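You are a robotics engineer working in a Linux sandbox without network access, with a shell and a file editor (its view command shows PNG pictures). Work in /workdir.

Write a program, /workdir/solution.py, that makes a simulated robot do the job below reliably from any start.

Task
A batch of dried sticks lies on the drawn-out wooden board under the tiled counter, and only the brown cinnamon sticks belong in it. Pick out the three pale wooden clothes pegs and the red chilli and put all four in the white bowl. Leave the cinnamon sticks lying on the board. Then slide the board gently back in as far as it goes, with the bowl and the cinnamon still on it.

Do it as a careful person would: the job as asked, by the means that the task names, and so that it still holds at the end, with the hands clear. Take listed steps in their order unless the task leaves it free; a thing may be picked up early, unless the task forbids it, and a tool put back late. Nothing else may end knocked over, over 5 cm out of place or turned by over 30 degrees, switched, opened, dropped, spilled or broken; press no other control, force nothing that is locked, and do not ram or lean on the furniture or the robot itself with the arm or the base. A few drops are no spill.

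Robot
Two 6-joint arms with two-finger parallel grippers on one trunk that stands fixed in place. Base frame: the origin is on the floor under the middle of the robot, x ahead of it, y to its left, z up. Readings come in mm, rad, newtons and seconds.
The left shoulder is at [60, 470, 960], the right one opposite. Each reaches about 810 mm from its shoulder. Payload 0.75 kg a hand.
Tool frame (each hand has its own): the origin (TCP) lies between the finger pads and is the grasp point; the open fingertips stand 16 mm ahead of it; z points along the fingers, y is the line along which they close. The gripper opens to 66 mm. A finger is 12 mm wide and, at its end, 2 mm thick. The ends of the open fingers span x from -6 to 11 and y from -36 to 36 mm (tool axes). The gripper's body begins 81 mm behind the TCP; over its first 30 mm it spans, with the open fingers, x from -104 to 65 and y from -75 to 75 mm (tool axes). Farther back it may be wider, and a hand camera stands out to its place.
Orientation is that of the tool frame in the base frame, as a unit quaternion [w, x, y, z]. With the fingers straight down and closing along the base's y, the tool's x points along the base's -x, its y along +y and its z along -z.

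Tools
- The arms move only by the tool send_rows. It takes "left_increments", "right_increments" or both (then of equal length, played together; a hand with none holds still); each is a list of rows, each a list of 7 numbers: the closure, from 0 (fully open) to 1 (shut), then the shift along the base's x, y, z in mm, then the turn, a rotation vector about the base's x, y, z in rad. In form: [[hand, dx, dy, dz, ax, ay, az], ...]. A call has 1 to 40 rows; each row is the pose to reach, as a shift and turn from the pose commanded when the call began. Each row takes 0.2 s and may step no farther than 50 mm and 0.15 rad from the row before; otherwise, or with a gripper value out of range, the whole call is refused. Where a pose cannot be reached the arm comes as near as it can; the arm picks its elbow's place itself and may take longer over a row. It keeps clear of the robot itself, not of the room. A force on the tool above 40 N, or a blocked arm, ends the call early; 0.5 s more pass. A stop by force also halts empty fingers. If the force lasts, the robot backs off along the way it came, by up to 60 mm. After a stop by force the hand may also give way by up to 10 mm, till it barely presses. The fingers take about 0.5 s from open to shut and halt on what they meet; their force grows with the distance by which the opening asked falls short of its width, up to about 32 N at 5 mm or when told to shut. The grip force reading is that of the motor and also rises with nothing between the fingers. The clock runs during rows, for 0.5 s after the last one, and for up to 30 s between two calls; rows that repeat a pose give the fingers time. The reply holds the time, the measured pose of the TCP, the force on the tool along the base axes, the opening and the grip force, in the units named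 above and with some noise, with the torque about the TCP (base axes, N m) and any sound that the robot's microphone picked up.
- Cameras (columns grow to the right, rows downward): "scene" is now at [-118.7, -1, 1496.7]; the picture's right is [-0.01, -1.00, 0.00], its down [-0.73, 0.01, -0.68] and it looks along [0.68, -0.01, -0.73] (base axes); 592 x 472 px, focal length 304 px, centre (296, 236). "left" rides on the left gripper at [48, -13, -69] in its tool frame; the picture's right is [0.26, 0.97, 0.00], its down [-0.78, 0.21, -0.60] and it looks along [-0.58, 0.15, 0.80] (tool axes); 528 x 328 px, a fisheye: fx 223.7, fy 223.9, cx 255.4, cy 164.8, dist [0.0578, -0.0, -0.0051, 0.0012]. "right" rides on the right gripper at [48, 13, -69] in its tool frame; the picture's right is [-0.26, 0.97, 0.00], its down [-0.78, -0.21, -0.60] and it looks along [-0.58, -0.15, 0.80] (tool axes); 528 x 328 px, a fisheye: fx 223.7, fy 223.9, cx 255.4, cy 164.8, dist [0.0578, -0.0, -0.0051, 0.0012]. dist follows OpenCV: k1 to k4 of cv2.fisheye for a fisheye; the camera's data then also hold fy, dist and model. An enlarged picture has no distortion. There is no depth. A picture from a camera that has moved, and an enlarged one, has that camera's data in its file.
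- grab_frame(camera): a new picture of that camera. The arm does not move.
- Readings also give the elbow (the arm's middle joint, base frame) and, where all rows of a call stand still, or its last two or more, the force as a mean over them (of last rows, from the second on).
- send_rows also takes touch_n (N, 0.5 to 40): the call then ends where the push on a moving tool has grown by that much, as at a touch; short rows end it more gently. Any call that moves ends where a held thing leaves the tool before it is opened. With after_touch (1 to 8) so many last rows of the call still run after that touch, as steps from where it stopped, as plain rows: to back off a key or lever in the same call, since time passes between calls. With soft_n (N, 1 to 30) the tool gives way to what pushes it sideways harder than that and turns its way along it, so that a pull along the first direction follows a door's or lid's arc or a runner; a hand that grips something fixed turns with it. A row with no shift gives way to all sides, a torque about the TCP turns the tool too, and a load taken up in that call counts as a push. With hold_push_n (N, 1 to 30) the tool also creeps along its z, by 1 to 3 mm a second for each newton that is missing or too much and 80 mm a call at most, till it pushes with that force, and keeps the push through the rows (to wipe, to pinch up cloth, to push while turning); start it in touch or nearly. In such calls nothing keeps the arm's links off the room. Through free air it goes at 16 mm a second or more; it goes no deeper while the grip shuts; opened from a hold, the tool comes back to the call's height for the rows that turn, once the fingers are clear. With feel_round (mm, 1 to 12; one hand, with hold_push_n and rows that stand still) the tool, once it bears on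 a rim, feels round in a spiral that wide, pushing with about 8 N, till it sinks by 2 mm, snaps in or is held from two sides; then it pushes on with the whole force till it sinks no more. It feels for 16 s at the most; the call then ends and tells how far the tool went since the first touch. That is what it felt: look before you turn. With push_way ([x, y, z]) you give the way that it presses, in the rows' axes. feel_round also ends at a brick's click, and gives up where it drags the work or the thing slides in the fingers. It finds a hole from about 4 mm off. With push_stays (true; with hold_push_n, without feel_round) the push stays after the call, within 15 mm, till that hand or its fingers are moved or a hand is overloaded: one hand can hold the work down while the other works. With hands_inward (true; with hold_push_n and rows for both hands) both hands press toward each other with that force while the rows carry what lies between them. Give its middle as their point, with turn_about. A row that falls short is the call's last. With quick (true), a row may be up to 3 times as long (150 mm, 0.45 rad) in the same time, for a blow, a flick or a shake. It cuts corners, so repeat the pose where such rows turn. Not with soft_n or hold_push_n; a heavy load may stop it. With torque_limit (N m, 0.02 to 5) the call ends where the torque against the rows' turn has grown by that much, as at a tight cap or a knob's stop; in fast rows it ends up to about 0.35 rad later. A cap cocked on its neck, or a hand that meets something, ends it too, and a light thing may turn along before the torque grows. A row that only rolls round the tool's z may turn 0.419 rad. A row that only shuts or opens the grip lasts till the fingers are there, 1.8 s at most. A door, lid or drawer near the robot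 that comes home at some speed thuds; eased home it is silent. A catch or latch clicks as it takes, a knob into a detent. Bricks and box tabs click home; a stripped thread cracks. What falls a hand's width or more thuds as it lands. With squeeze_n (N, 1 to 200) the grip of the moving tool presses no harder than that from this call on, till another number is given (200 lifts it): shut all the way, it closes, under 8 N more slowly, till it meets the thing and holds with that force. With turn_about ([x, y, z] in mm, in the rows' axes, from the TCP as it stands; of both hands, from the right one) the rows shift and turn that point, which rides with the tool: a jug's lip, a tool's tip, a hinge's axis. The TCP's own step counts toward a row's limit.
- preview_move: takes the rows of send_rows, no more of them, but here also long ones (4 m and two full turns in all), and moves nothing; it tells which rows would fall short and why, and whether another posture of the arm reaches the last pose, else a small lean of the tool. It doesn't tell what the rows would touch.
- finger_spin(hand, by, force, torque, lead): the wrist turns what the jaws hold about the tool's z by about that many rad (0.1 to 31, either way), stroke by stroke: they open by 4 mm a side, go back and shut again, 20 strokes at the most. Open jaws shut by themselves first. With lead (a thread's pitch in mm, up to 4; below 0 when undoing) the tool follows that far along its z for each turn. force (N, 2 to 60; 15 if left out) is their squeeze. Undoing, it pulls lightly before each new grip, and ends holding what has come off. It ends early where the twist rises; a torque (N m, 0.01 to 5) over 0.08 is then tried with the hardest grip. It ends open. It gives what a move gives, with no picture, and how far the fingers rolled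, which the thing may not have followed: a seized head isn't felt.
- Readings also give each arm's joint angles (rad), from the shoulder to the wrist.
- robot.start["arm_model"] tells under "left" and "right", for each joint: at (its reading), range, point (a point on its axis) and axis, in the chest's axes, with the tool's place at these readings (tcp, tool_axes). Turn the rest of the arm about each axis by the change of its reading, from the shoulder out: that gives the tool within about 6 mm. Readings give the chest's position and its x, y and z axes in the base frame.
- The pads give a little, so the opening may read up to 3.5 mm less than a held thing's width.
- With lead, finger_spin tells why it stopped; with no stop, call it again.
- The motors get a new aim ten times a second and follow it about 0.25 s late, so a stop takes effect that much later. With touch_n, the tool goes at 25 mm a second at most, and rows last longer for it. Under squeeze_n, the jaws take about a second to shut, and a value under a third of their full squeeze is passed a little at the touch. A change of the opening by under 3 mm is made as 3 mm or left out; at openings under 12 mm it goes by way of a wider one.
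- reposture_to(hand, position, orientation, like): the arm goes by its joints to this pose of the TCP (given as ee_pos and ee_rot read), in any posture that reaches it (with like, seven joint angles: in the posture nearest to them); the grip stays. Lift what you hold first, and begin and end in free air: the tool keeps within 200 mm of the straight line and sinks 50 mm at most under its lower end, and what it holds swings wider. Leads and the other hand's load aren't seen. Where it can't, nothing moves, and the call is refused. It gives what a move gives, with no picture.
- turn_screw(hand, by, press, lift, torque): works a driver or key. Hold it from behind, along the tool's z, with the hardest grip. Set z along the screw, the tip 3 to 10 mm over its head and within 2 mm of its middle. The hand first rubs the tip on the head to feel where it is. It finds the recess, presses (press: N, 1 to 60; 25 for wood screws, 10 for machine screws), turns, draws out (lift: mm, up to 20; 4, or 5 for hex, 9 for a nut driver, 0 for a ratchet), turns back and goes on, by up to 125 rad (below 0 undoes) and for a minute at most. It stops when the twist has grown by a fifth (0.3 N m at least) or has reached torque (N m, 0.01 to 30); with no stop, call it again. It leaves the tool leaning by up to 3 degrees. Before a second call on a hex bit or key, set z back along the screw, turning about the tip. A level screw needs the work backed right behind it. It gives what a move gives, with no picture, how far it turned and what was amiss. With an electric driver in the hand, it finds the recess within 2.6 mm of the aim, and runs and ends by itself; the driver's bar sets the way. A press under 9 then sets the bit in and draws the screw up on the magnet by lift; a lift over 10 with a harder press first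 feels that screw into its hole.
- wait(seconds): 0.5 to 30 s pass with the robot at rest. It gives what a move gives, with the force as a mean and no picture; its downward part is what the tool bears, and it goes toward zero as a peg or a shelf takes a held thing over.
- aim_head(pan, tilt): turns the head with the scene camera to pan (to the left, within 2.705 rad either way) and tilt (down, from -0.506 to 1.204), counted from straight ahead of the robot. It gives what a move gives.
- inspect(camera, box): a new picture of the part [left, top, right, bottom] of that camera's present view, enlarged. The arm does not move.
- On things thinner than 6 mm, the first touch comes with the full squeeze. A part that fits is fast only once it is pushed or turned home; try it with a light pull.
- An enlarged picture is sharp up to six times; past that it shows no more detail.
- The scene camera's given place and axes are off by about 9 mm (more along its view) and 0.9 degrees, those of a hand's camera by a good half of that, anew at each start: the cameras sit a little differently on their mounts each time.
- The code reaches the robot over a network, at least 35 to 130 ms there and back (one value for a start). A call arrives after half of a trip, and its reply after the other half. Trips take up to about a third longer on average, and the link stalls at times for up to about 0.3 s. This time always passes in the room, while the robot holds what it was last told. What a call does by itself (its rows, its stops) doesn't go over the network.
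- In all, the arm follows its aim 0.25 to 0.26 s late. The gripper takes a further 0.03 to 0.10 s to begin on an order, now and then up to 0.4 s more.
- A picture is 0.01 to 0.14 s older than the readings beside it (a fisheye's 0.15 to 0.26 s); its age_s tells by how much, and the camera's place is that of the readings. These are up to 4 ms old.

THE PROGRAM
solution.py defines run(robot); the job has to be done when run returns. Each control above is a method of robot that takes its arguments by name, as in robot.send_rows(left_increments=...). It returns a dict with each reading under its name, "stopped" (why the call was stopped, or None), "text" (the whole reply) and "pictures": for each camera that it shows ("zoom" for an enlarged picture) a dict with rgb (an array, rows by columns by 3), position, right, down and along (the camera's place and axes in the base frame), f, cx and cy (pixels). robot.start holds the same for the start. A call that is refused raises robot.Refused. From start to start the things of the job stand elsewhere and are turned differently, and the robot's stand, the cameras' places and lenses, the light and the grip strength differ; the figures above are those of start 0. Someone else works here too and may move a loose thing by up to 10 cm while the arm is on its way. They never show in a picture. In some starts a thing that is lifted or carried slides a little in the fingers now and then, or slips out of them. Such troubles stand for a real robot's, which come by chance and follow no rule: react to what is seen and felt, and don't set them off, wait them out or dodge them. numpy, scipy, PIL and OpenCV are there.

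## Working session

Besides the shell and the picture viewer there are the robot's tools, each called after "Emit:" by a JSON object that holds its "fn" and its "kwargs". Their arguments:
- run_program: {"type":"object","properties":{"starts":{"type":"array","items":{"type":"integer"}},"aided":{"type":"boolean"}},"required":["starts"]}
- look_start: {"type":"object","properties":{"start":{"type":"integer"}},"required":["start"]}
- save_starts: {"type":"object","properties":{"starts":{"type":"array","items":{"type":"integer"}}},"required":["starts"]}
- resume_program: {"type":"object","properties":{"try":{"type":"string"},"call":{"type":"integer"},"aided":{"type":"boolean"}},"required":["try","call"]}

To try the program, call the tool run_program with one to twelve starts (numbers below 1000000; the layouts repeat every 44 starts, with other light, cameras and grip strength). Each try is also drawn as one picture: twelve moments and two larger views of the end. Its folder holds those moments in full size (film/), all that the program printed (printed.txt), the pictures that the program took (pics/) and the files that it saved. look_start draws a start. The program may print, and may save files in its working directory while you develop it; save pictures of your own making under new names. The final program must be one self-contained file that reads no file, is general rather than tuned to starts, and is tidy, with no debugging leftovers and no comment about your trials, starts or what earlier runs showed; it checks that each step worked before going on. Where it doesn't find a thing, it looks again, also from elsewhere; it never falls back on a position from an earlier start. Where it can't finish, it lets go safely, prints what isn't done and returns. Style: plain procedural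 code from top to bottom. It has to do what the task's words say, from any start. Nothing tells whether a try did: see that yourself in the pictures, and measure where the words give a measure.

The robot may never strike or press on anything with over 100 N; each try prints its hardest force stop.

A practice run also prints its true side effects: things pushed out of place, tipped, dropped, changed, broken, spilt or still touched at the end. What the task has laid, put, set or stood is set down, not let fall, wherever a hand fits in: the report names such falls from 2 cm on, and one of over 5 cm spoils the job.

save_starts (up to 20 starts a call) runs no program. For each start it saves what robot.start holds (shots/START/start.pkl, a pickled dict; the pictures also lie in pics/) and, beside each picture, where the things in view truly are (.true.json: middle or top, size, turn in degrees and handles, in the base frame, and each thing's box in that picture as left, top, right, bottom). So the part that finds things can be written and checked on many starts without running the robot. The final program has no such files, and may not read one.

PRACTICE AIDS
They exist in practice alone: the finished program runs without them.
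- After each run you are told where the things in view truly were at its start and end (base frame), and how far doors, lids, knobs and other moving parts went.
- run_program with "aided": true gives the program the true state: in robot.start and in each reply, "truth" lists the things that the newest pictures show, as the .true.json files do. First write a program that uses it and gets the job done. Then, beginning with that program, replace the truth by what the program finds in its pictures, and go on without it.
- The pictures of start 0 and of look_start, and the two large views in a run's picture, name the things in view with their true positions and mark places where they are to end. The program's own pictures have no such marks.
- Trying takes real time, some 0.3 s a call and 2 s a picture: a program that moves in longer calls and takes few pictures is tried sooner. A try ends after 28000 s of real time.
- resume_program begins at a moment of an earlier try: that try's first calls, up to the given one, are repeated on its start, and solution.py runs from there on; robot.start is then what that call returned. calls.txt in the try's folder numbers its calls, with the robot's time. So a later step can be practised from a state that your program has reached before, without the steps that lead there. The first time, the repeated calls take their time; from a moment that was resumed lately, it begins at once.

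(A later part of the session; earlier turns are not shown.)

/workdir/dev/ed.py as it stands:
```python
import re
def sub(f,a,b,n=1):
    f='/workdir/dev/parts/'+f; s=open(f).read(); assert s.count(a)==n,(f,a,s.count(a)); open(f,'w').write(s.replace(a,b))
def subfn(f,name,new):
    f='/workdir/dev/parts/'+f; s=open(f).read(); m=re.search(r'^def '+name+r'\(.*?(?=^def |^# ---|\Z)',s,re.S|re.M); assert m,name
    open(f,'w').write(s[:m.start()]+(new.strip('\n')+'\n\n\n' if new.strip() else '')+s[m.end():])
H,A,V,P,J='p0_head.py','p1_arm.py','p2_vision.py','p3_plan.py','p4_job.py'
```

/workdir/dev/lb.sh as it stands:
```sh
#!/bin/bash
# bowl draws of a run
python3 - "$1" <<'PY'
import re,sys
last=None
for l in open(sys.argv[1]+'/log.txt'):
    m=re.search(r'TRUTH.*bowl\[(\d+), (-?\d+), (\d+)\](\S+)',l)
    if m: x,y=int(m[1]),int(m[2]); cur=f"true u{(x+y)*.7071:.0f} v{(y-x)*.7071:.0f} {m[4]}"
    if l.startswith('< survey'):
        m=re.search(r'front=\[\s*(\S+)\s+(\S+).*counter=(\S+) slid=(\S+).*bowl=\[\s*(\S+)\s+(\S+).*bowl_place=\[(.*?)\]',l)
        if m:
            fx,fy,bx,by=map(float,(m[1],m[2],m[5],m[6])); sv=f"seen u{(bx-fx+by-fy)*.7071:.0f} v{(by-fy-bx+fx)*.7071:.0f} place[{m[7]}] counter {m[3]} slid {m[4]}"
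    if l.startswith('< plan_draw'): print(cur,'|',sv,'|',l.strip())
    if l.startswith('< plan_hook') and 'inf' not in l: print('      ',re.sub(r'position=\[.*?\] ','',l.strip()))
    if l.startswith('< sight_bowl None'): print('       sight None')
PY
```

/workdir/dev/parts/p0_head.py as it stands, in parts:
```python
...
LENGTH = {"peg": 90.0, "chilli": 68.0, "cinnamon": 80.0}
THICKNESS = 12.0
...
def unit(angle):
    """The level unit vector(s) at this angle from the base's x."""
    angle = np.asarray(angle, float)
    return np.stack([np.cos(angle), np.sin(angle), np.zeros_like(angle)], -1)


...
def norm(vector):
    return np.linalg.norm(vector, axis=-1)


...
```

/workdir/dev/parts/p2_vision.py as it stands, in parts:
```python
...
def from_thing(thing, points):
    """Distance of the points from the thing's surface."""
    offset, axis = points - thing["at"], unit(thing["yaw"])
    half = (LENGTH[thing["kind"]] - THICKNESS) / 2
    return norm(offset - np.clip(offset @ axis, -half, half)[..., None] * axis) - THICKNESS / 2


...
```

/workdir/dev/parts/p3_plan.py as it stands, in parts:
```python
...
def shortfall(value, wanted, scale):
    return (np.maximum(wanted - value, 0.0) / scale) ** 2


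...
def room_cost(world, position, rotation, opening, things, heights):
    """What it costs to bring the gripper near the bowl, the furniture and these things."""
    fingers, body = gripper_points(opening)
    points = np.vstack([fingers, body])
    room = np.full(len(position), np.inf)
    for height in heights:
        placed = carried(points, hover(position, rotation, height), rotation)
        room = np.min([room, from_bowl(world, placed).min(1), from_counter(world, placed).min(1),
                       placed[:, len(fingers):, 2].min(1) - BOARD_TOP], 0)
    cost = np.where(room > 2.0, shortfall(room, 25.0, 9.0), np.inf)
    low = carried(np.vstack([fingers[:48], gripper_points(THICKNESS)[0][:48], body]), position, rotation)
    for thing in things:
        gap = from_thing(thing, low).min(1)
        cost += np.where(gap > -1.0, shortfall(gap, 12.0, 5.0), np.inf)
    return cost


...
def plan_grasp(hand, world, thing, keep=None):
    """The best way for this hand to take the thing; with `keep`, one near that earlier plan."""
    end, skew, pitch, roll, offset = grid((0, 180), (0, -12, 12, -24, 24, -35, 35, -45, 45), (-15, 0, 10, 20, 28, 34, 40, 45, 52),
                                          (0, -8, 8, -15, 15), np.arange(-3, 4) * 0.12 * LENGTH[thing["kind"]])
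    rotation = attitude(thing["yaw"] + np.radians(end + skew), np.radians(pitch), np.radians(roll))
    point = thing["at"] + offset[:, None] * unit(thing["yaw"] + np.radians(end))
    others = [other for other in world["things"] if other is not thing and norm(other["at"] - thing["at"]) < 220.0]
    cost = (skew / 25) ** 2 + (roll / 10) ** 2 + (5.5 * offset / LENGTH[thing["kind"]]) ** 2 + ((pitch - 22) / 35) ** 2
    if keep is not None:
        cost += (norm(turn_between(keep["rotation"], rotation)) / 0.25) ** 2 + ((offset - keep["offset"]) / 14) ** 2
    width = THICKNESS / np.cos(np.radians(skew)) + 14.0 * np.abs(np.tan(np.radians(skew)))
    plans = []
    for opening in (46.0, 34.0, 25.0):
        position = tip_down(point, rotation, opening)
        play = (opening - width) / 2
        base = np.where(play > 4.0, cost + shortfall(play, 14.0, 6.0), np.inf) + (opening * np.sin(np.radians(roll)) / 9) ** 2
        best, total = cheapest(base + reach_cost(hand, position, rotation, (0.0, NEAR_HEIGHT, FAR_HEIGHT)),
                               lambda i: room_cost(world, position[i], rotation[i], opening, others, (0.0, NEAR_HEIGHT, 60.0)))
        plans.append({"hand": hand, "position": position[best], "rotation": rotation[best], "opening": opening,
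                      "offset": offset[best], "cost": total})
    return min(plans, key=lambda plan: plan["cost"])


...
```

```bash
cd /workdir; for d in runs/021_*; do echo "== $d"; dev/lb.sh $d | cut -c1-150; done
```

```text
== runs/021_start49
true u426 v-452 33.0 | seen u192 v-36 place[194.4 -38. ] counter 464.86 slid 0.00 | < plan_draw 36.00
       < plan_hook {hand=left rotation=(-84, 42, 21) shift=[-34.3 -35.   -0. ] cost=3.24}
       < plan_hook {hand=right rotation=(136, 0, -21) shift=[-34.3 -35.   -0. ] cost=4.74}
true u393 v-448 39.0 | seen u160 v-33 place[194.4 -38. ] counter 464.86 slid 0.00 | < plan_draw None
true u393 v-448 39.0 | seen u160 v-33 place[194.4 -38. ] counter 464.86 slid 0.00 | < plan_draw None
== runs/021_start51
true u465 v-412 -55.0 | seen u230 v3 place[231.9  -2.6] counter 461.06 slid 0.00 | < plan_draw 184.00
       < plan_hook {hand=left rotation=(-59, 35, 0) shift=[-74.9 -76.5  -0. ] cost=1.20}
       < plan_hook {hand=right rotation=(-44, 7, 28) shift=[-74.9 -76.5  -0. ] cost=14.01}
true u366 v-411 -52.0 | seen u132 v2 place[231.9  -2.6] counter 461.06 slid 0.00 | < plan_draw 84.00
       < plan_hook {hand=left rotation=(-59, 35, 0) shift=[-67.9 -69.4  -0. ] cost=1.23}
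       < plan_hook {hand=right rotation=(-44, 7, 14) shift=[-67.9 -69.4  -0. ] cost=1.43}
true u333 v-401 -37.0 | seen u99 v11 place[231.9  -2.6] counter 461.06 slid 0.00 | < plan_draw 52.00
       < plan_hook {hand=left rotation=(-59, 35, 7) shift=[-46. -47.  -0.] cost=1.15}
       < plan_hook {hand=right rotation=(151, 7, -7) shift=[-46. -47.  -0.] cost=0.53}
true u284 v-413 -45.0 | seen u51 v-1 place[231.9  -2.6] counter 461.06 slid 0.00 | < plan_draw None
== runs/021_start53
true u547 v-390 -38.0 | seen u313 v24 place[319.8   3.3] counter 463.85 slid 0.00 | < plan_draw 266.00
       < plan_hook {hand=left rotation=(-45, 35, 0) shift=[-134.5 -135.5   -0. ] cost=1.12}
true u405 v-381 -27.0 | seen u170 v34 place[319.8   3.3] counter 463.85 slid 0.00 | < plan_draw 122.00
       < plan_hook {hand=left rotation=(-45, 42, 0) shift=[-98.4 -99.2  -0. ] cost=1.75}
       < plan_hook {hand=right rotation=(-45, 35, 21) shift=[-98.4 -99.2  -0. ] cost=3.46}
true u294 v-382 -33.0 | seen u59 v34 place[319.8   3.3] counter 463.85 slid 0.00 | < plan_draw 12.00
       < plan_hook {hand=left rotation=(-45, 42, 0) shift=[-20.9 -21.1  -0. ] cost=1.73}
       < plan_hook {hand=right rotation=(165, 0, 0) shift=[-20.9 -21.1  -0. ] cost=0.44}
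true u285 v-388 -38.0 | seen u50 v27 place[319.8   3.3] counter 463.85 slid 0.00 | < plan_draw None
== runs/021_start65
true u561 v-399 -39.0 | seen u276 v10 place[282.7   1.4] counter 466.18 slid 1.00 | < plan_draw None
true u561 v-399 -39.0 | seen u276 v10 place[282.7   1.4] counter 466.18 slid 1.00 | < plan_draw None
true u561 v-399 -39.0 | seen u277 v10 place[282.7   1.4] counter 467.18 slid 0.00 | < plan_draw 230.00
       < plan_hook {hand=left rotation=(-61, 35, 7) shift=[-109.8 -107.5   -0. ] cost=1.21}
true u424 v-400 -37.0 | seen u138 v11 place[282.7   1.4] counter 467.18 slid 0.00 | < plan_draw 90.00
       < plan_hook {hand=left rotation=(-61, 35, 7) shift=[-74.1 -72.5  -0. ] cost=1.12}
       < plan_hook {hand=right rotation=(-46, 14, 21) shift=[-74.1 -72.5  -0. ] cost=4.21}
true u347 v-404 -39.0 | seen u61 v10 place[282.7   1.4] counter 468.18 slid -1.00 | < plan_draw 14.00
       < plan_hook {hand=left rotation=(-61, 35, 7) shift=[-19.6 -19.2  -0. ] cost=1.12}
       < plan_hook {hand=right rotation=(-46, 14, 7) shift=[-19.6 -19.2  -0. ] cost=0.57}
true u334 v-404 -39.0 | seen u48 v9 place[282.7   1.4] counter 468.18 slid -1.00 | < plan_draw None
== runs/021_start67
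true u387 v-409 -43.0 | seen u90 v1 place[98.  1.] counter 450.41 slid 13.00 | < plan_draw 32.00
       < plan_hook {hand=left rotation=(-76, 35, 7) shift=[-32.3 -31.3  -0. ] cost=1.32}
       < plan_hook {hand=right rotation=(134, 0, -14) shift=[-32.3 -31.3  -0. ] cost=1.46}
true u366 v-412 -49.0 | seen u68 v-2 place[98.  1.] counter 450.41 slid 13.00 | < plan_draw 10.00
       < plan_hook {hand=left rotation=(-76, 35, 7) shift=[-16.5 -16.   -0. ] cost=1.31}
       < plan_hook {hand=right rotation=(-46, 0, 7) shift=[-16.5 -16.   -0. ] cost=0.56}
true u349 v-406 -43.0 | seen u52 v4 place[98.  1.] counter 450.41 slid 13.00 | < plan_draw -8.00
       < plan_hook {hand=left rotation=(-31, 35, 0) shift=[15.1 14.7  0. ] cost=1.19}
       < plan_hook {hand=right rotation=(84, 42, -21) shift=[15.1 14.7  0. ] cost=5.88}
true u349 v-407 -43.0 | seen u51 v4 place[98.  1.] counter 450.41 slid 13.00 | < plan_draw -8.00
       < plan_hook {hand=left rotation=(-31, 35, 0) shift=[15.1 14.7  0. ] cost=1.19}
       < plan_hook {hand=right rotation=(84, 42, -21) shift=[15.1 14.7  0. ] cost=5.85}
true u349 v-407 -43.0 | seen u51 v4 place[98.  1.] counter 450.41 slid 13.00 | < plan_draw -8.00
       < plan_hook {hand=left rotation=(-31, 35, 0) shift=[15.1 14.7  0. ] cost=1.19}
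       < plan_hook {hand=right rotation=(84, 42, -21) shift=[15.1 14.7  0. ] cost=5.87}
true u350 v-407 -43.0 | seen u52 v4 place[98.  1.] counter 450.41 slid 13.00 | < plan_draw None
== runs/021_start73
true u421 v-435 -137.0 | seen u186 v-14 place[185.2 -24. ] counter 462.90 slid 0.00 | < plan_draw 40.00
       < plan_hook {hand=left rotation=(-73, 42, 7) shift=[-36.3 -38.7  -0. ] cost=1.86}
       < plan_hook {hand=right rotation=(-43, 14, 14) shift=[-36.3 -38.7  -0. ] cost=4.01}
true u383 v-422 -122.0 | seen u148 v-2 place[185.2 -24. ] counter 462.90 slid 0.00 | < plan_draw None
== runs/021_start75
true u484 v-403 -42.0 | seen u197 v10 place[193.6   2.2] counter 461.91 slid 1.00 | < plan_draw 42.00
       < plan_hook {hand=left rotation=(-60, 35, 7) shift=[-39.1 -39.1  -0. ] cost=1.12}
true u460 v-403 -41.0 | seen u174 v10 place[193.6   2.2] counter 461.91 slid 1.00 | < plan_draw 20.00
       < plan_hook {hand=left rotation=(-60, 35, 7) shift=[-23.5 -23.5  -0. ] cost=1.12}
       < plan_hook {hand=right rotation=(-45, 14, 28) shift=[-23.5 -23.5  -0. ] cost=11.17}
true u453 v-403 -41.0 | seen u167 v9 place[193.6   2.2] counter 461.91 slid 1.00 | < plan_draw 12.00
       < plan_hook {hand=left rotation=(-60, 35, 7) shift=[-17.8 -17.8  -0. ] cost=1.12}
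       < plan_hook {hand=right rotation=(-45, 7, 28) shift=[-17.8 -17.8  -0. ] cost=10.85}
true u453 v-403 -42.0 | seen u167 v9 place[193.6   2.2] counter 461.91 slid 1.00 | < plan_draw 12.00
       < plan_hook {hand=left rotation=(-60, 35, 7) shift=[-17.8 -17.8  -0. ] cost=1.13}
       < plan_hook {hand=right rotation=(-45, 7, 28) shift=[-17.8 -17.8  -0. ] cost=10.79}
true u452 v-404 -42.0 | seen u167 v9 place[193.6   2.2] counter 461.91 slid 1.00 | < plan_draw 12.00
       < plan_hook {hand=left rotation=(-60, 35, 7) shift=[-17.8 -17.8  -0. ] cost=1.13}
       < plan_hook {hand=right rotation=(-45, 7, 28) shift=[-17.8 -17.8  -0. ] cost=10.80}
true u452 v-404 -42.0 | seen u167 v9 place[193.6   2.2] counter 461.91 slid 1.00 | < plan_draw 12.00
       < plan_hook {hand=left rotation=(-60, 35, 7) shift=[-17.8 -17.8  -0. ] cost=1.13}
       < plan_hook {hand=right rotation=(-45, 7, 28) shift=[-17.8 -17.8  -0. ] cost=10.81}
true u453 v-403 -41.0 | seen u167 v9 place[193.6   2.2] counter 461.91 slid 1.00 | < plan_draw 12.00
       < plan_hook {hand=left rotation=(-60, 35, 7) shift=[-17.8 -17.8  -0. ] cost=1.12}
       < plan_hook {hand=right rotation=(-45, 7, 28) shift=[-17.8 -17.8  -0. ] cost=10.86}
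true u452 v-404 -41.0 | seen u167 v9 place[193.6   2.2] counter 461.91 slid 1.00 | < plan_draw 12.00
       < plan_hook {hand=left rotation=(-60, 35, 7) shift=[-17.8 -17.8  -0. ] cost=1.12}
       < plan_hook {hand=right rotation=(-45, 7, 28) shift=[-17.8 -17.8  -0. ] cost=10.87}
true u452 v-404 -41.0 | seen u167 v9 place[193.6   2.2] counter 461.91 slid 1.00 | < plan_draw 12.00
true u453 v-403 -41.0 | seen u167 v9 place[193.6   2.2] counter 461.91 slid 1.00 | < plan_draw 12.00
== runs/021_start77
true u422 v-336 -45.0 | seen u132 v85 place[134.4  81.8] counter 460.19 slid 2.00 | < plan_draw 38.00
       < plan_hook {hand=left rotation=(-59, 21, 0) shift=[-35.3 -36.8  -0. ] cost=0.56}
       < plan_hook {hand=right rotation=(136, 0, -21) shift=[-35.3 -36.8  -0. ] cost=4.56}
true u386 v-338 -47.0 | seen u96 v83 place[134.4  81.8] counter 460.19 slid 2.00 | < plan_draw None
== runs/021_start82
true u451 v-407 -135.0 | seen u213 v14 place[214.2   7.3] counter 456.71 slid 1.00 | < plan_draw 38.00
       < plan_hook {hand=left rotation=(-59, 35, 0) shift=[-35.5 -36.7  -0. ] cost=1.25}
       < plan_hook {hand=right rotation=(-44, 7, 21) shift=[-35.5 -36.7  -0. ] cost=6.77}
true u420 v-400 -131.0 | seen u182 v21 place[214.2   7.3] counter 456.71 slid 1.00 | < plan_draw 136.00
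       < plan_hook {hand=left rotation=(-59, 35, 7) shift=[-41.3 -42.8  -0. ] cost=1.12}
       < plan_hook {hand=right rotation=(-44, 14, 14) shift=[-41.3 -42.8  -0. ] cost=3.38}
true u383 v-398 -134.0 | seen u145 v23 place[214.2   7.3] counter 456.71 slid 1.00 | < plan_draw 98.00
       < plan_hook {hand=left rotation=(-59, 42, 0) shift=[-77.7 -80.4  -0. ] cost=1.62}
       < plan_hook {hand=right rotation=(151, 7, -14) shift=[-77.7 -80.4  -0. ] cost=1.50}
true u286 v-409 -138.0 | seen u51 v11 place[214.2   7.3] counter 457.71 slid 0.00 | < plan_draw None
== runs/021_start83
true u558 v-409 -50.0 | seen u324 v4 place[329.1   3.5] counter 462.55 slid 0.00 | < plan_draw 276.00
       < plan_hook {hand=left rotation=(-75, 42, 14) shift=[-140.8 -140.6   -0. ] cost=2.08}
true u367 v-408 -46.0 | seen u133 v5 place[329.1   3.5] counter 462.55 slid 0.00 | < plan_draw 86.00
       < plan_hook {hand=left rotation=(-75, 42, 7) shift=[-70. -70.  -0.] cost=1.69}
       < plan_hook {hand=right rotation=(-45, 0, 7) shift=[-70. -70.  -0.] cost=0.51}
true u286 v-404 -41.0 | seen u52 v8 place[329.1   3.5] counter 462.55 slid 0.00 | < plan_draw None
== runs/021_start86
true u451 v-379 51.0 | seen u213 v41 place[214.5  36.6] counter 457.61 slid 1.00 | < plan_draw 38.00
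       < plan_hook {hand=left rotation=(-59, 28, 0) shift=[-35.3 -36.8  -0. ] cost=0.83}
       < plan_hook {hand=right rotation=(136, 0, -28) shift=[-35.3 -36.8  -0. ] cost=9.84}
true u424 v-384 37.0 | seen u186 v36 place[214.5  36.6] counter 457.61 slid 1.00 | < plan_draw 12.00
       < plan_hook {hand=left rotation=(-59, 28, 0) shift=[-17.4 -18.1  -0. ] cost=0.94}
       < plan_hook {hand=right rotation=(136, 7, -21) shift=[-17.4 -18.1  -0. ] cost=4.51}
true u421 v-383 38.0 | seen u183 v37 place[214.5  36.6] counter 457.61 slid 1.00 | < plan_draw 8.00
       < plan_hook {hand=left rotation=(-59, 28, 0) shift=[-14.6 -15.2  -0. ] cost=0.88}
       < plan_hook {hand=right rotation=(136, 7, -21) shift=[-14.6 -15.2  -0. ] cost=4.36}
true u420 v-382 38.0 | seen u183 v37 place[214.5  36.6] counter 457.61 slid 1.00 | < plan_draw 8.00
       < plan_hook {hand=left rotation=(-59, 28, 0) shift=[-14.6 -15.2  -0. ] cost=0.88}
       < plan_hook {hand=right rotation=(136, 7, -21) shift=[-14.6 -15.2  -0. ] cost=4.38}
true u419 v-383 38.0 | seen u183 v37 place[214.5  36.6] counter 457.61 slid 1.00 | < plan_draw 8.00
       < plan_hook {hand=left rotation=(-59, 28, 0) shift=[-14.6 -15.2  -0. ] cost=0.88}
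       < plan_hook {hand=right rotation=(136, 7, -21) shift=[-14.6 -15.2  -0. ] cost=4.36}
true u419 v-382 39.0 | seen u182 v37 place[214.5  36.6] counter 457.61 slid 1.00 | < plan_draw None
== runs/021_start88
true u574 v-358 -46.0 | seen u293 v-5 place[295.5  -1.5] counter 468.01 slid 0.00 | < plan_draw 246.00
       < plan_hook {hand=left rotation=(-61, 28, 0) shift=[-121.9 -117.    -0. ] cost=0.83}
true u422 v-350 -34.0 | seen u138 v4 place[295.5  -1.5] counter 468.01 slid 0.00 | < plan_draw 90.00
       < plan_hook {hand=left rotation=(-61, 21, 0) shift=[-74.6 -71.6  -0. ] cost=0.66}
       < plan_hook {hand=right rotation=(-46, 7, 14) shift=[-74.6 -71.6  -0. ] cost=4.18}
true u346 v-357 -44.0 | seen u60 v-2 place[295.5  -1.5] counter 469.01 slid -1.00 | < plan_draw 14.00
       < plan_hook {hand=left rotation=(-61, 21, 0) shift=[-19.5 -18.7  -0. ] cost=0.61}
       < plan_hook {hand=right rotation=(-46, 0, 7) shift=[-19.5 -18.7  -0. ] cost=0.43}
true u332 v-356 -42.0 | seen u47 v-2 place[295.5  -1.5] counter 469.01 slid -1.00 | < plan_draw None
```

```bash
cd /workdir; f() { awk -v n=$2 '/^> draw_bowl/{c++} c==n{print} /^< draw_bowl/{if(c==n) exit}' runs/021_start$1/log.txt | grep -v "^< find_things\|^< survey\|^< measure\|^< settle\|^> settle\|^< fit_rim\|^< find_bowl\|grab_frame" | sed -e 's/TRUTH.*\(bowl[^ ]* [^ ]* [^ ]*\).*/TRUTH \1/' | cut -c1-150; }; f 51 2; f 53 1; grep -n -B6 -A6 "#61 " runs/021_start83/log.txt | cut -c1-260
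```

```text
> draw_bowl []
< plan_draw 84.00
< plan_hook {hand=left position=[489.8 -52.1 856.1] rotation=(-59, 35, 0) shift=[-67.9 -69.4  -0. ] cost=1.23}
< plan_hook {hand=right position=[494.8 -65.8 852.6] rotation=(-44, 7, 14) shift=[-67.9 -69.4  -0. ] cost=1.43}
   #159 t244 l n20 d[ 217.5 -450.  -163.6] a[-18.7 -32.2 -58.1] -> [457.1  -5.7 938.8] F[-13.4  14.5  -0.8] op48.2 g0.0  
      TRUTH bowl[549, -32, 830]-52.0
< sight_bowl [549.1 -26.8 848.2]
   #161 t246 l n6 d[ 22.5 -39.9 -40.5] a[-0.3 -0.9  0.3] -> [481.1 -46.1 897.3] F[-15.5  18.1  -1. ] op48.2 g0.0  
      TRUTH bowl[549, -32, 830]-52.0
< sight_bowl [550.1 -19.4 850.1]
   #163 t248 l n3 d[  6.3  -3.5 -16.1] a[ 0.2  0.1 -0. ] -> [485.2 -48.5 880.5] F[-16.4  17.7   1.2] op48.2 g0.0  
> lower [left, [493.8 -60.5 845.2], (-59, 35, 0)]
   #164 t249 l n5 d[  8.6 -12.  -12. ] a[-0.1  0.  -0.1] -> [496.5 -62.5 868.1] F[-20.4  23.   -0.6] op48.2 g0.0  
   #165 t251 l n3 d[-2.7  2.  -9.1] a[0.2 0.2 0.1] -> [495.7 -62.1 864.4] F[ 4.2 -4.7  5.4] op48.2 g0.0  
   #166 t252 l n3 d[-1.9  1.6 -7.7] a[0.1 0.1 0.4] -> [493.6 -60.5 855.8] F[ 6.  -5.2  6.2] op48.2 g0.1  
   #167 t253 l n2 d[ 0.2  0.  -4.2] a[-0.   0.1 -0.1] -> [494.  -60.3 853.1] F[ 3.5 -6.2  6.5] op48.2 g0.0  
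   #168 t254 l n2 d[-0.2 -0.2 -4. ] a[-0.1  0.1 -0.2] -> [492.1 -61.5 848.3] F[ 1.9 -2.5  4.8] op48.2 g0.0  
   #169 t255 l n2 d[ 1.7  1.  -4. ] a[ 0.2 -0.4  0.4] -> [493.9 -60.  843.7] F[ 2.1 -1.9  5.7] op48.2 g0.1  
< lower -1.54
   #170 t256 l n1 d[ 0.  0. 12.] a[0. 0. 0.] -> [492.6 -58.1 841.8] F[-1.3  0.8 -2.3] op48.2 g0.1  
   #171 t257 l n4 d[-12.4 -16.2   3.4] a[-0.6 -0.5  0.1] -> [483.3 -69.8 847.9] F[0.8 2.2 1.3] op48.2 g0.6  
   #172 t259 l n5 d[-16.7 -18.4  -2.7] a[-0.3 -0.1 -0.4] -> [469.2 -88.3 853.3] F[-16.1  24.3   3.3] op48.4 g1.0  
   #173 t260 l n5 d[-16.1 -13.8  -8.1] a[ 0.3  0.8 -0.4] -> [ 454.4 -103.1  844.7] F[-17.4  26.9   0.7] op48.4 g0.6  
   #174 t262 l n4 d[-14.9 -12.8   0.5] a[0.3 0.1 0.2] -> [ 437.8 -117.2  843.1] F[-16.8  28.2   1.1] op48.2 g0.3  
   #175 t263 l n4 d[-11.9 -12.6   2.1] a[-0.2 -0.1  0.4] -> [ 423.4 -131.5  845.7] F[-17.9  30.    0.5] op48.2 g0.1  
   #176 t264 l n3 d[8.4 8.6 6. ] a[-0.2 -0.2 -0.1] -> [ 429.1 -122.3  835.2] F[ 14.4 -24.6  -1. ] op48.2 g0.0  
   #177 t267 l n8 d[-10.8  17.3 102.1] a[0. 0. 0.] -> [ 418.9 -105.6  924.4] F[-0.7  1.6 -9.1] op48.2 g0.1  
< draw_bowl True
> draw_bowl []
< plan_draw 266.00
< plan_hook {hand=left position=[616.9  64.7 856.1] rotation=(-45, 35, 0) shift=[-134.5 -135.5   -0. ] cost=1.12}
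< plan_hook {hand=right position=[628.6  63.5 866.5] rotation=(135, 0, 21) shift=[-134.5 -135.5   -0. ] cost=inf}
   #93 t144 l n19 d[ 322.7 -335.6 -201.2] a[-12.5 -30.4 -43.7] -> [574.3 106.6 938.6] F[-10.7   8.    1.4] op48.2 g0.0  
      TRUTH bowl[663, 111, 830]-38.0
< sight_bowl [663.1 121.8 851.7]
   #95 t146 l n5 d[ 29.3 -22.7 -36.8] a[-0.3 -0.7 -0.3] -> [603.6  83.7 901.8] F[-21.   13.5  -0.6] op48.2 g0.1  
      TRUTH bowl[663, 111, 830]-38.0
< sight_bowl [649.3 133.1 865.6]
   #97 t148 l n2 d[-4.4  2.1 -5.1] a[-0.1 -0.1  0.2] -> [599.9  85.9 888.1] F[12.5 -7.3  2.3] op48.2 g0.0  
   #98 t149 l n2 d[-0.7 -0.1  8.6] a[-0.1 -0.1  0.1] -> [598.6  85.9 887.8] F[-8.   5.9 -5.1] op48.2 g0.1  
   #99 t150 l n2 d[ 0.6 -0.1  8.9] a[-0.5 -0.7  0.2] -> [598.8  85.7 888.5] F[ 3.  -0.7 -6.3] op48.2 g0.0  
   #100 t151 l n2 d[0.4 0.1 8.2] a[-0.5 -0.7  0. ] -> [598.7  85.7 894.3] F[ 8.4 -5.7 -5. ] op48.2 g0.1  
> lower [left, [608.2  77.  860.7], (-45, 35, 0)]
   #101 t152 l n4 d[  9.5  -8.7 -12. ] a[-0.3 -0.4  0.1] -> [609.   76.5 909.4] F[-17.8  13.    0.7] op48.2 g0.1  
   #102 t154 l n4 d[ -0.8   0.5 -12. ] a[1.4 2.  0. ] -> [608.9  76.5 897.8] F[-19.3  14.   -0.6] op48.2 g0.0  
   #103 t155 l n4 d[ -0.7   0.5 -12. ] a[ 0.3  0.4 -0.1] -> [609.1  76.6 890. ] F[ 4.1 -2.   5.9] op48.2 g0.2  
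   #104 t156 l n3 d[ -0.9   0.4 -11.7] a[ 0.1  0.2 -0.3] -> [607.5  76.2 875.5] F[-11.    7.8   2.3] op48.2 g0.0  
   #105 t157 l n2 d[ 0.7  0.8 -5.9] a[-0.1 -0.1 -0. ] -> [607.3  76.6 871.9] F[ 3.8 -1.7  5. ] op48.2 g0.1  
   #106 t158 l n2 d[ 0.9  0.4 -4.5] a[-0.1 -0.1 -0. ] -> [606.9  76.5 864.7] F[-10.4   5.6   2.3] op48.2 g0.1  
   #107 t159 l n2 d[ 1.3  0.5 -4. ] a[-0.3 -0.4  0.1] -> [608.3  75.5 862.8] F[ 2.2 -2.5  4.3] op48.2 g0.0  
   #108 t160 l n2 d[-0.1  1.5 -4. ] a[0.1 0.4 0.2] -> [608.5  77.4 859.4] F[ 4.  -4.3  4.5] op48.2 g0.0  
< lower -1.33
   #109 t161 l n1 d[ 0.  0. 12.] a[0. 0. 0.] -> [606.1  79.6 856.9] F[-11.6   8.4  -2. ] op48.2 g0.1  
   #110 t162 l n4 d[-11.4 -16.2   3.8] a[-0.4 -0.7  0.1] -> [598.4  68.5 858. ] F[-1.8  3.5 -0.8] op48.2 g0.9  
   #111 t164 l n5 d[-17.1 -18.6   2.7] a[-0.6 -0.6 -0.3] -> [582.4  49.9 852.7] F[ 19.2 -11.9  -4.1] op48.2 g1.3  
   #112 t165 l n5 d[-14.6 -13.6   8. ] a[-0.2 -0.3  0. ] -> [567.7  35.2 859.7] F[ 21.4 -15.4  -2.9] op48.2 g0.5  
   #113 t167 l n4 d[-13.3 -12.4   1. ] a[ 0.2  0.2 -0.2] -> [556.4  23.3 861.4] F[ 16.8 -10.9  -4.6] op48.2 g0.8  
   #114 t168 l n4 d[-15.5 -14.1  -0.7] a[ 0.   0.2 -0. ] -> [539.3   8.8 860.8] F[ 6.6 -4.  -4.7] op48.2 g0.1  
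   #115 t169 l n4 d[-11.8 -13.1  -0.1] a[-0.2  0.1  0. ] -> [526.8  -2.7 861.3] F[ 0.3  2.5 -5.3] op48.2 g0.7  
   #116 t171 l n4 d[-12.8 -15.2  -0.6] a[-0.3 -0.1  0.2] -> [514.7 -17.8 866. ] F[ 1.4  1.3 -2. ] op48.2 g0.3  
   #117 t172 l n4 d[-14.1 -13.6  -5.3] a[ 0.2  0.5 -0.3] -> [501.5 -32.4 870.3] F[-10.1  15.3  -1.4] op48.2 g0.3  
   #118 t174 l n5 d[-14.4 -12.6  -9.6] a[ 0.8  0.5 -0.1] -> [484.9 -48.5 866.3] F[-13.9  19.9   1.7] op48.2 g0.1  
   #119 t175 l n4 d[-11.2 -10.   -5.6] a[0.5 0.3 0.3] -> [473.7 -57.7 860.8] F[-14.2  19.4   1.6] op48.2 g0.0  
   #120 t176 l n3 d[8.5 8.5 6. ] a[-0.2  0.1  0.2] -> [480.1 -52.3 859.8] F[-3.   3.1 -1.6] op48.2 g0.0  
   #121 t178 l n7 d[-9.7 12.1 77.4] a[0. 0. 0.] -> [471.4 -39.1 918.6] F[ 6.9 -8.8 -5.7] op48.2 g0.1  
< draw_bowl True
147-   #56 t90 l n4 d[  9.1  -5.5 -12. ] a[0.1 0.2 0.1] -> [681.6 109.7 871.5] F[-30.8  17.3  -0.1] op11.0 g18.9  
148-   #57 t91 l n3 d[-0.9 -0.4 -7.1] a[ 0.  -0.3 -0.3] -> [683.5 109.6 869.6] F[-1.6  1.5  4.7] op11.0 g19.6  
149-   #58 t92 l n3 d[-2.8 -0.3 -6.4] a[-0.1  0.2 -0.1] -> [681.2 109.1 861.2] F[ 5.  -4.1  4.3] op11.0 g19.7  
150-   #59 t93 l n2 d[-0.5  0.2 -4. ] a[-0.1 -0.1  0.3] -> [680.5 109.8 853. ] F[15.5 -7.8  3.5] op11.0 g19.1  
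151-< lower -0.72
152-   #60 t95 l n3 d[0. 0. 0.] a[0. 0. 0.] -> [680.5 109.9 852.5] F[ 7.  -4.2  2.3] op24.0 g0.0  
153:   #61 t96 l n7 d[-14.5   8.4  83.8] a[0. 0. 0.] -> [673.4 114.1 859.2] F[-20.   11.9   3.5] op24.0 g0.0 stopped in row 4 (left hand): the force on the tool passed its limit at 40 N (the readings are from after the stop); the commanded pose is now the meas
154-   #62 t98 l n7 d[-13.4   7.8  77.4] a[0. 0. 0.] -> [660.9 121.4 905.8] F[ 23.9 -14.7  -4.7] op24.0 g0.1  stops so far: 1, the hardest at 40 N
155-   #63 t99 l n4 d[-5.4  3.1 31.1] a[0. 0. 0.] -> [655.1 124.3 932. ] F[-0.7  0.  -8.9] op24.0 g0.1  stops so far: 1, the hardest at 40 N
156-< put_in_bowl True
157-   #64 t103 l n16 d[-405.1  315.7  178. ] a[ 9.5 34.7 29.1] -> [ 256.9  439.3 1149.9] F[10.6 -3.9  9. ] op24.0 g0.1  stops so far: 1, the hardest at 40 N
158-   #65 t104 l n3 d[ -6.9   0.7 -39.9] a[-0.   3.3  0.3] -> [ 247.6  440.9 1112.8] F[ 6.3 -2.8  6.2] op24.0 g0.1  stops so far: 1, the hardest at 40 N
159-      TRUTH chilli[682, 103, 810]-41.0 bowl[684, 105, 830]-49.0 peg[682, 104, 822]-31.0 peg[624, 257, 805]-45.0 peg[709, -97, 805]-122.0 board[728, 144, 786]199.9
```

```bash
cd /workdir; f() { awk -v n=$2 '/^> put_in_bowl/{c++} c==n{print} /^< put_in_bowl/{if(c==n) exit}' runs/021_start$1/log.txt | grep -v "^< find_things\|^< survey\|^< measure\|^< settle\|^> settle\|^< fit_rim\|^< find_bowl\|grab_frame" | sed -e 's/TRUTH \(.*bowl[^ ]* [^ ]* [^ ]*\).*/TRUTH \1/' | cut -c1-150; }; f 49 1; f 73 1; for d in runs/021_*; do echo $d $(grep -A40 "^> put_in_bowl" $d/log.txt | grep "^> lower\|^< lower" | sed -e 's/> lower .\(.\)[a-z]*, \[.* \([0-9.]*\) *\], \(.*\)\]/\1 \2 \3/' -e 's/< lower/->/' | head -8 | tr '\n' ' '); done
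```

```text
> put_in_bowl [left, {kind=chilli middle=[-1.7 -0.  14.2] axis=[-0.7 -0.   0.7]}]
   #22 t37 l n5 d[63.9 87.3 51.4] a[-3.2 -2.  -7.1] -> [556.9  52.5 963.6] F[ 19.6 -17.5   0.5] op11.4 g5.4  
      TRUTH chilli[562, 36, 952]139.0T3 bowl[622, -16, 830]35.0
< sight_bowl [627.3  -8.4 855.5]
   #24 t40 l n6 d[ 29.7 -26.5 -50.3] a[ 0.4 -0.7 -0.5] -> [582.   30.5 932.4] F[-19.5  16.8  -0.5] op11.4 g5.0  
   #25 t41 l n3 d[  4.6  -4.5 -19.1] a[1.1 0.9 0. ] -> [588.1  26.  913.7] F[-21.6  17.9  -1. ] op11.4 g5.1  
      TRUTH chilli[592, 9, 902]138.0T4 bowl[622, -16, 830]35.0
< sight_bowl [628.4 -10.  856.8]
   #27 t43 l n4 d[ 22.5 -21.  -29.1] a[0.5 0.7 0.2] -> [611.9   5.7 883.2] F[-27.   22.8  -0.4] op11.4 g5.0  
> lower [left, [619.7  -2.7 854.6], (-40, 45, 0)]
   #28 t44 l n4 d[  7.8  -8.4 -11.5] a[-0.3 -0.2  0. ] -> [619.9  -1.8 872.4] F[-28.7  25.2   0.2] op11.4 g5.2  
   #29 t46 l n3 d[-0.2 -0.9 -7.1] a[-0.2 -0.1  0. ] -> [620.8  -3.9 867.3] F[10.9 -8.3  3.7] op11.4 g5.0  
   #30 t47 l n2 d[-1.1  1.2 -5.1] a[ 0.5  0.3 -0. ] -> [619.1  -2.8 860.8] F[11.6 -8.5  5.1] op11.4 g5.0  
   #31 t48 l n2 d[ 0.6  0.1 -4. ] a[ 0.2 -0.1 -0.1] -> [618.7  -2.2 856.4] F[-18.7  16.    2.4] op11.4 g4.5  
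   #32 t49 l n2 d[ 1.  -0.5 -4. ] a[-0.3 -0.2 -0.2] -> [619.2  -2.8 851. ] F[-27.6  24.1   2. ] op11.4 g4.5  
< lower -3.57
   #33 t50 l n3 d[0. 0. 0.] a[0. 0. 0.] -> [619.6  -3.6 852. ] F[-7.6  7.   2.2] op24.4 g0.1  
   #34 t52 l n7 d[-12.7  10.8  83.3] a[0. 0. 0.] -> [608.5   6.3 908.6] F[ 29.8 -24.3  -2.5] op24.4 g0.1  
< put_in_bowl True
> put_in_bowl [left, {kind=chilli middle=[-0.9  0.  11. ] axis=[-1.   0.   0.2]}]
   #21 t35 l n14 d[ 64.4 -78.   41.8] a[-35.3 -14.9  60. ] -> [548.2  56.3 951.7] F[ 18.4 -16.   -0.8] op11.0 g11.6  
      TRUTH chilli[566, 48, 953]-38.0T32 bowl[607, -13, 830]-136.0
< sight_bowl [591.1 -13.3 857.5]
   #23 t38 l n6 d[ 17.1 -46.1 -49.4] a[ 0.1  4.  -3.3] -> [563.5  11.6 925.1] F[-19.3  18.   -1.6] op11.0 g11.9  
   #24 t39 l n3 d[  1.8  -1.4 -22.8] a[ 1.8  1.5 -0.3] -> [565.    9.6 902. ] F[-20.3  17.7  -0.9] op11.0 g12.2  
      TRUTH chilli[581, 0, 902]-40.0T29 bowl[607, -13, 830]-136.0
< sight_bowl [593.6 -13.2 858.2]
   #26 t41 l n4 d[ 21.3 -16.2 -28.9] a[ 0.  -0.1  0.1] -> [584.8  -6.8 872.4] F[-23.2  21.9   0.2] op11.0 g11.8  
> lower [left, [593.8 -13.4 843.1], (-42, 40, 0)]
   #27 t42 l n4 d[  9.   -6.6 -11.7] a[-0.2  0.1  0.3] -> [592.8 -13.9 859.9] F[-24.6  22.6   1.2] op11.0 g11.5  
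   #28 t43 l n3 d[ 1.   0.5 -6.7] a[-0.2 -0.1 -0.1] -> [595.1 -14.3 856.5] F[ 0.8 -2.   4.7] op11.0 g11.6  
   #29 t44 l n2 d[-1.3  0.9 -5.4] a[0.  0.1 0. ] -> [593.8 -13.1 847.9] F[ 7.8 -7.3  3.2] op11.0 g11.1  
   #30 t45 l n2 d[-0.  -0.3 -4. ] a[-0.1  0.  -0. ] -> [594.  -13.1 846.5] F[-3.4  3.6  5. ] op11.0 g11.8  
   #31 t46 l n2 d[-0.2 -0.3 -4. ] a[-0.1  0.  -0. ] -> [593.8 -14.  843.6] F[ 3.  -4.3  4. ] op11.0 g11.8  
< lower 0.54
   #32 t48 l n3 d[0. 0. 0.] a[0. 0. 0.] -> [594.  -14.3 841.1] F[ 12.  -11.7   4.8] op23.9 g0.0  
   #33 t50 l n8 d[-14.1  12.8  95.1] a[0. 0. 0.] -> [578.8  -0.9 905. ] F[ 13.9 -12.4  -5.6] op23.9 g0.1  
   #34 t52 l n4 d[-4.7  4.2 31.6] a[0. 0. 0.] -> [574.7   3.5 934.7] F[ 3.4 -3.  -8.1] op23.9 g0.0  
< put_in_bowl True
runs/021_start49 l 854.6 (-40, 45, 0) -> -3.57 r 850.2 (39, 40, 0) -> -1.83 r 861.3 (39, 40, 0) -> -0.23 r 859.5 (39, 30, 0) -> 0.61
runs/021_start51 l 831.2 (-37, 40, 0) -> -4.21 l 836.5 (-37, 35, 0) -> 0.74 l 845.5 (-37, 35, 0) -> 0.20 l 846.8 (-37, 35, 0) -> 0.39
runs/021_start53 l 830.9 (-29, 40, 0) -> -1.92 l 839.1 (-30, 35, 0) -> -1.76 l 846.5 (-30, 35, 0) -> 0.91 r (44, 30, 0) -> -3.71
runs/021_start65 l 842.8 (-29, 40, 0) -> -1.88 l 852.7 (-30, 40, 0) l (-30, 35, 0) -> -5.42 l 860.2 (-30, 30, 0) -> -2.65
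runs/021_start67 r 833.8 (42, 30, 0) -> -0.25 l 844.5 (-43, 35, 0) -> 0.71 l 850.2 (-43, 35, 0) -> 0.54 r 860.9 (41, 35, 0) -> -0.73
runs/021_start73 l 843.1 (-42, 40, 0) -> 0.54 l 847.6 (-42, 40, 0) -> 0.10 l 854.5 (-42, 35, 0) -> 0.89 r 853.2 (39, 35, 0) -> 1.62
runs/021_start75 l 842.4 (-36, 35, 0) -> -3.00 l 850.9 (-36, 35, 0) -> -2.16 l 860.3 (-36, 35, 0) -> -4.52 l 861.6 (-38, 30, 0) -> -0.22
runs/021_start77 l 833.7 (-41, 20, 0) -> -2.65 l 845.7 (-41, 20, 0) -> -0.25 l 855.5 (-41, 15, 0) -> 0.75 r 868.7 (48, 45, 0) -> -1.56
runs/021_start82 l (-39, 30, 0) -> -4.08 l (-39, 35, 0) -> -3.24 l 860.7 (-39, 30, 0) -> -0.16 r 861.3 (43, 30, 0) -> -4.41
runs/021_start83 l 853.3 (-30, 45, 0) -> -2.57 l 853.7 (-30, 40, 0) -> -0.72 l 860.1 (-30, 45, 0) -> -7.12 r 863.3 (43, 30, 0) -> -2.47
runs/021_start86 l 830.6 (-38, 25, 0) -> -1.91 l 842.8 (-38, 25, 0) -> -1.47 l 848.2 (-38, 25, 0) -> 0.81 r 858.5 (45, 40, 0) -> -0.17
runs/021_start88 l 835.6 (-27, 25, 0) -> -5.88 l 851.1 (-28, 25, 0) -> -0.72 l 853.2 (-27, 25, 0) -> -0.68 r (46, 35, 0) -> -1.96
```

```bash
cd /workdir; for s in 53 65 86; do echo == $s; grep -v "^< find_things\|^< survey\|^< measure\|^< settle\|^> settle\|^< fit_rim\|^< find_bowl\|grab_frame" runs/021_start$s/log.txt | grep -B14 -A0 "^< close_in None" | awk '/^> close_in/{f=1} f{print}' | cut -c1-250; done; cat runs/021_start*/printed.txt | grep -v "draw_bowl\|^calls" | sort | uniq -c | sort -rn | head -30
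```

```text
== 53
== 65
> close_in [{kind=peg at=[ 677.3 -116.   806. ] yaw=-1.51 fit=0.62 tried=[]}, {hand=right position=[ 671.4 -125.7  814.8] rotation=(59, 45, 0) opening=46.00 offset=0.00 cost=2.85}]
   #106 t164 r n18 d[ 377.7  240.8 -196.8] a[ 22.2 -41.6  54.9] -> [ 623.2 -202.4  914.2] F[-17.4  -6.9   1.9] op46.1 g0.0  
      TRUTH chilli[678, 114, 810]150.0 bowl[679, 115, 830]-39.0 peg[674, 120, 833]146.0T1 peg[680, 114, 822]-34.0 peg[682, -119, 805]95.0 board[764, 180, 786]198.9 stick[804, 12, 804]-45.0 stick[839, 48, 804]-45.0
< find_again {kind=peg at=[ 705.9 -109.   806. ] yaw=1.50 fit=0.66}
< close_in None
== 86
> close_in [{kind=peg at=[471.  196.3 806. ] yaw=-1.28 fit=0.69 tried=[]}, {hand=left position=[469.4 201.6 816.7] rotation=(-73, 20, 0) opening=46.00 offset=0.00 cost=0.00}]
   #39 t62 l n15 d[ 205.2 -203.2 -224.9] a[-11.  -14.7 -72.4] -> [453.  239.1 917.7] F[-5.5  3.7  2.8] op45.5 g0.0  
      TRUTH chilli[591, 52, 810]141.0 bowl[586, 50, 830]51.0 peg[416, 102, 805]-41.0 peg[473, 186, 805]-76.0 peg[608, -164, 805]175.0 board[728, 144, 786]199.7 stick[678, -69, 804]-45.0 stick[642, -104, 804]-45.0
< find_again {kind=peg at=[476.2 186.3 806. ] yaw=-1.31 fit=0.89}
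   #41 t64 l n5 d[ 17.9 -32.7 -41. ] a[ 0.4 -0.9 -2.5] -> [470.7 204.6 876. ] F[-13.    7.5  -0.2] op45.5 g0.1  
      TRUTH chilli[591, 52, 810]141.0 bowl[586, 50, 830]51.0 peg[416, 102, 805]-41.0 peg[503, 245, 805]-75.0 peg[608, -164, 805]175.0 board[728, 144, 786]199.7 stick[678, -69, 804]-45.0 stick[642, -104, 804]-45.0
< find_again {kind=peg at=[482.1 197.4 806. ] yaw=-1.31 fit=0.86}
   #43 t66 l n4 d[  8.8   2.3 -29.3] a[-0.  -0.   0.5] -> [477.9 205.4 848.3] F[-8.9  2.9  3.6] op45.5 g0.0  
      TRUTH chilli[591, 52, 810]141.0 bowl[586, 50, 830]51.0 peg[416, 102, 805]-41.0 peg[517, 273, 805]-75.0 peg[608, -164, 805]175.0 board[728, 144, 786]199.7 stick[678, -69, 804]-45.0 stick[642, -104, 804]-45.0
< find_again {kind=peg at=[466.1 182.1 806. ] yaw=0.78 fit=0.01}
< close_in None
      1 Not done: the bowl keeps the board about 94 mm from its stop.
      1 Not done: the bowl keeps the board about 93 mm from its stop.
      1 Not done: the bowl keeps the board about 86 mm from its stop.
      1 Not done: the bowl keeps the board about 44 mm from its stop.
      1 Not done: the bowl keeps the board about 34 mm from its stop.
      1 Not done: the bowl keeps the board about 29 mm from its stop.
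      1 Not done: the bowl keeps the board about 14 mm from its stop.
      1 Not done: the bowl keeps the board about 118 mm from its stop.
      1 Not done: the bowl keeps the board about 106 mm from its stop.
      1 Not done: the bowl keeps the board about 101 mm from its stop.
      1 #61 stopped in row 4 (left hand): the force on the tool passed its limit at 40 N (the readings
      1 #44 close_in None
      1 #326 push_board False
      1 #270 push_board False
      1 #261 lay_on_board None
      1 #259 push_board False
      1 #255 push_board False
      1 #242 push_board False
      1 #233 push_board False
      1 #224 push_board False
      1 #222 push_board False
      1 #211 push_board False
      1 #193 push_board False
      1 #182 push_board False
      1 #140 lay_on_board None
      1 #139 close_in None
      1 #134 lay_on_board None
      1 #114 pick None
      1 #107 close_in None
```

```bash
cd /workdir/dev; rm -rf parts_v3; cp -r parts parts_v3; python3 - <<'EOF'
from ed import *
sub(P,'''        cost += np.where(gap > -1.0, shortfall(gap, 12.0, 5.0), np.inf)
    return cost
''','''        cost += np.where(gap > -1.0, shortfall(gap, 13.0, 4.0 if thing["kind"] == "cinnamon" else 6.0), np.inf)
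    return cost


def sweep_cost(thing, point, skew, others):
    """What it costs when fingers that close askew at the point(s) swing the thing toward these others."""
    spine = np.linspace(-0.5, 0.5, 9) * (LENGTH[thing["kind"]] - THICKNESS) - ((point - thing["at"]) @ unit(thing["yaw"]))[:, None]
    swept = point[:, None] + spine[..., None] * unit(thing["yaw"] + np.outer([0.0, 0.5, 1.0], skew))[:, :, None]
    cost = np.zeros(len(point))
    for other in others:
        gap = from_thing(other, swept).min(-1) - THICKNESS / 2
        cost += shortfall(gap.min(0), np.minimum(gap[0], 14.0), 3.0 if other["kind"] == "cinnamon" else 8.0)
    return cost
''')
sub(P,'''    if keep is not None:
        cost += (norm(turn''','''    cost += sweep_cost(thing, point, np.radians(skew), others)
    if keep is not None:
        cost += (norm(turn''')
sub(P,"(opening * np.sin(np.radians(roll)) / 9) ** 2","(opening * np.sin(np.radians(roll)) / 6) ** 2")
EOF
python3 t_seq.py 1 3 5 9 21 23 29 31 33 39
```

```text
1 cr | pr c9.6 (40, 8) sk45 op46 off11 gap35>15 f24 | pr c11.4 (52, -8) sk-12 op34 off-32 gap222>219 f204 | pl RELAY c0.0 (20, 0) sk0 op46 off0 gap269>269 f304
3 cr | pr | pl | pr c4.0 (45, 8) sk24 op46 off11 gap92>90 f75
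5 cr | pr c3.5 (34, 8) sk24 op46 off0 gap26>26 f15 | pr c6.8 (45, -8) sk-45 op46 off0 gap300>300 f305 | pl RELAY c0.0 (20, 0) sk0 op46 off0 gap265>265 f283
9 cl | pl | pl | pr RELAY c8.4 (52, 0) sk-35 op46 off-22 gap76>64 f128
21 cl | pl | pl | pr RELAY c2.5 (45, 0) sk-24 op46 off-11 gap141>129 f165
23 cl | pl | pl | pr c13.6 (34, 8) sk35 op34 off32 gap11>11 f6
29 cr | pr | pl | pr
31 cl | pl | pl | pr RELAY c5.6 (45, 0) sk45 op46 off0 gap89>74 f79
33 cl | pl | pl | pr c4.9 (34, 8) sk35 op46 off0 gap34>30 f20
39 cl | pl | pl | pr RELAY c2.5 (45, 0) sk-24 op46 off-11 gap91>89 f137
```

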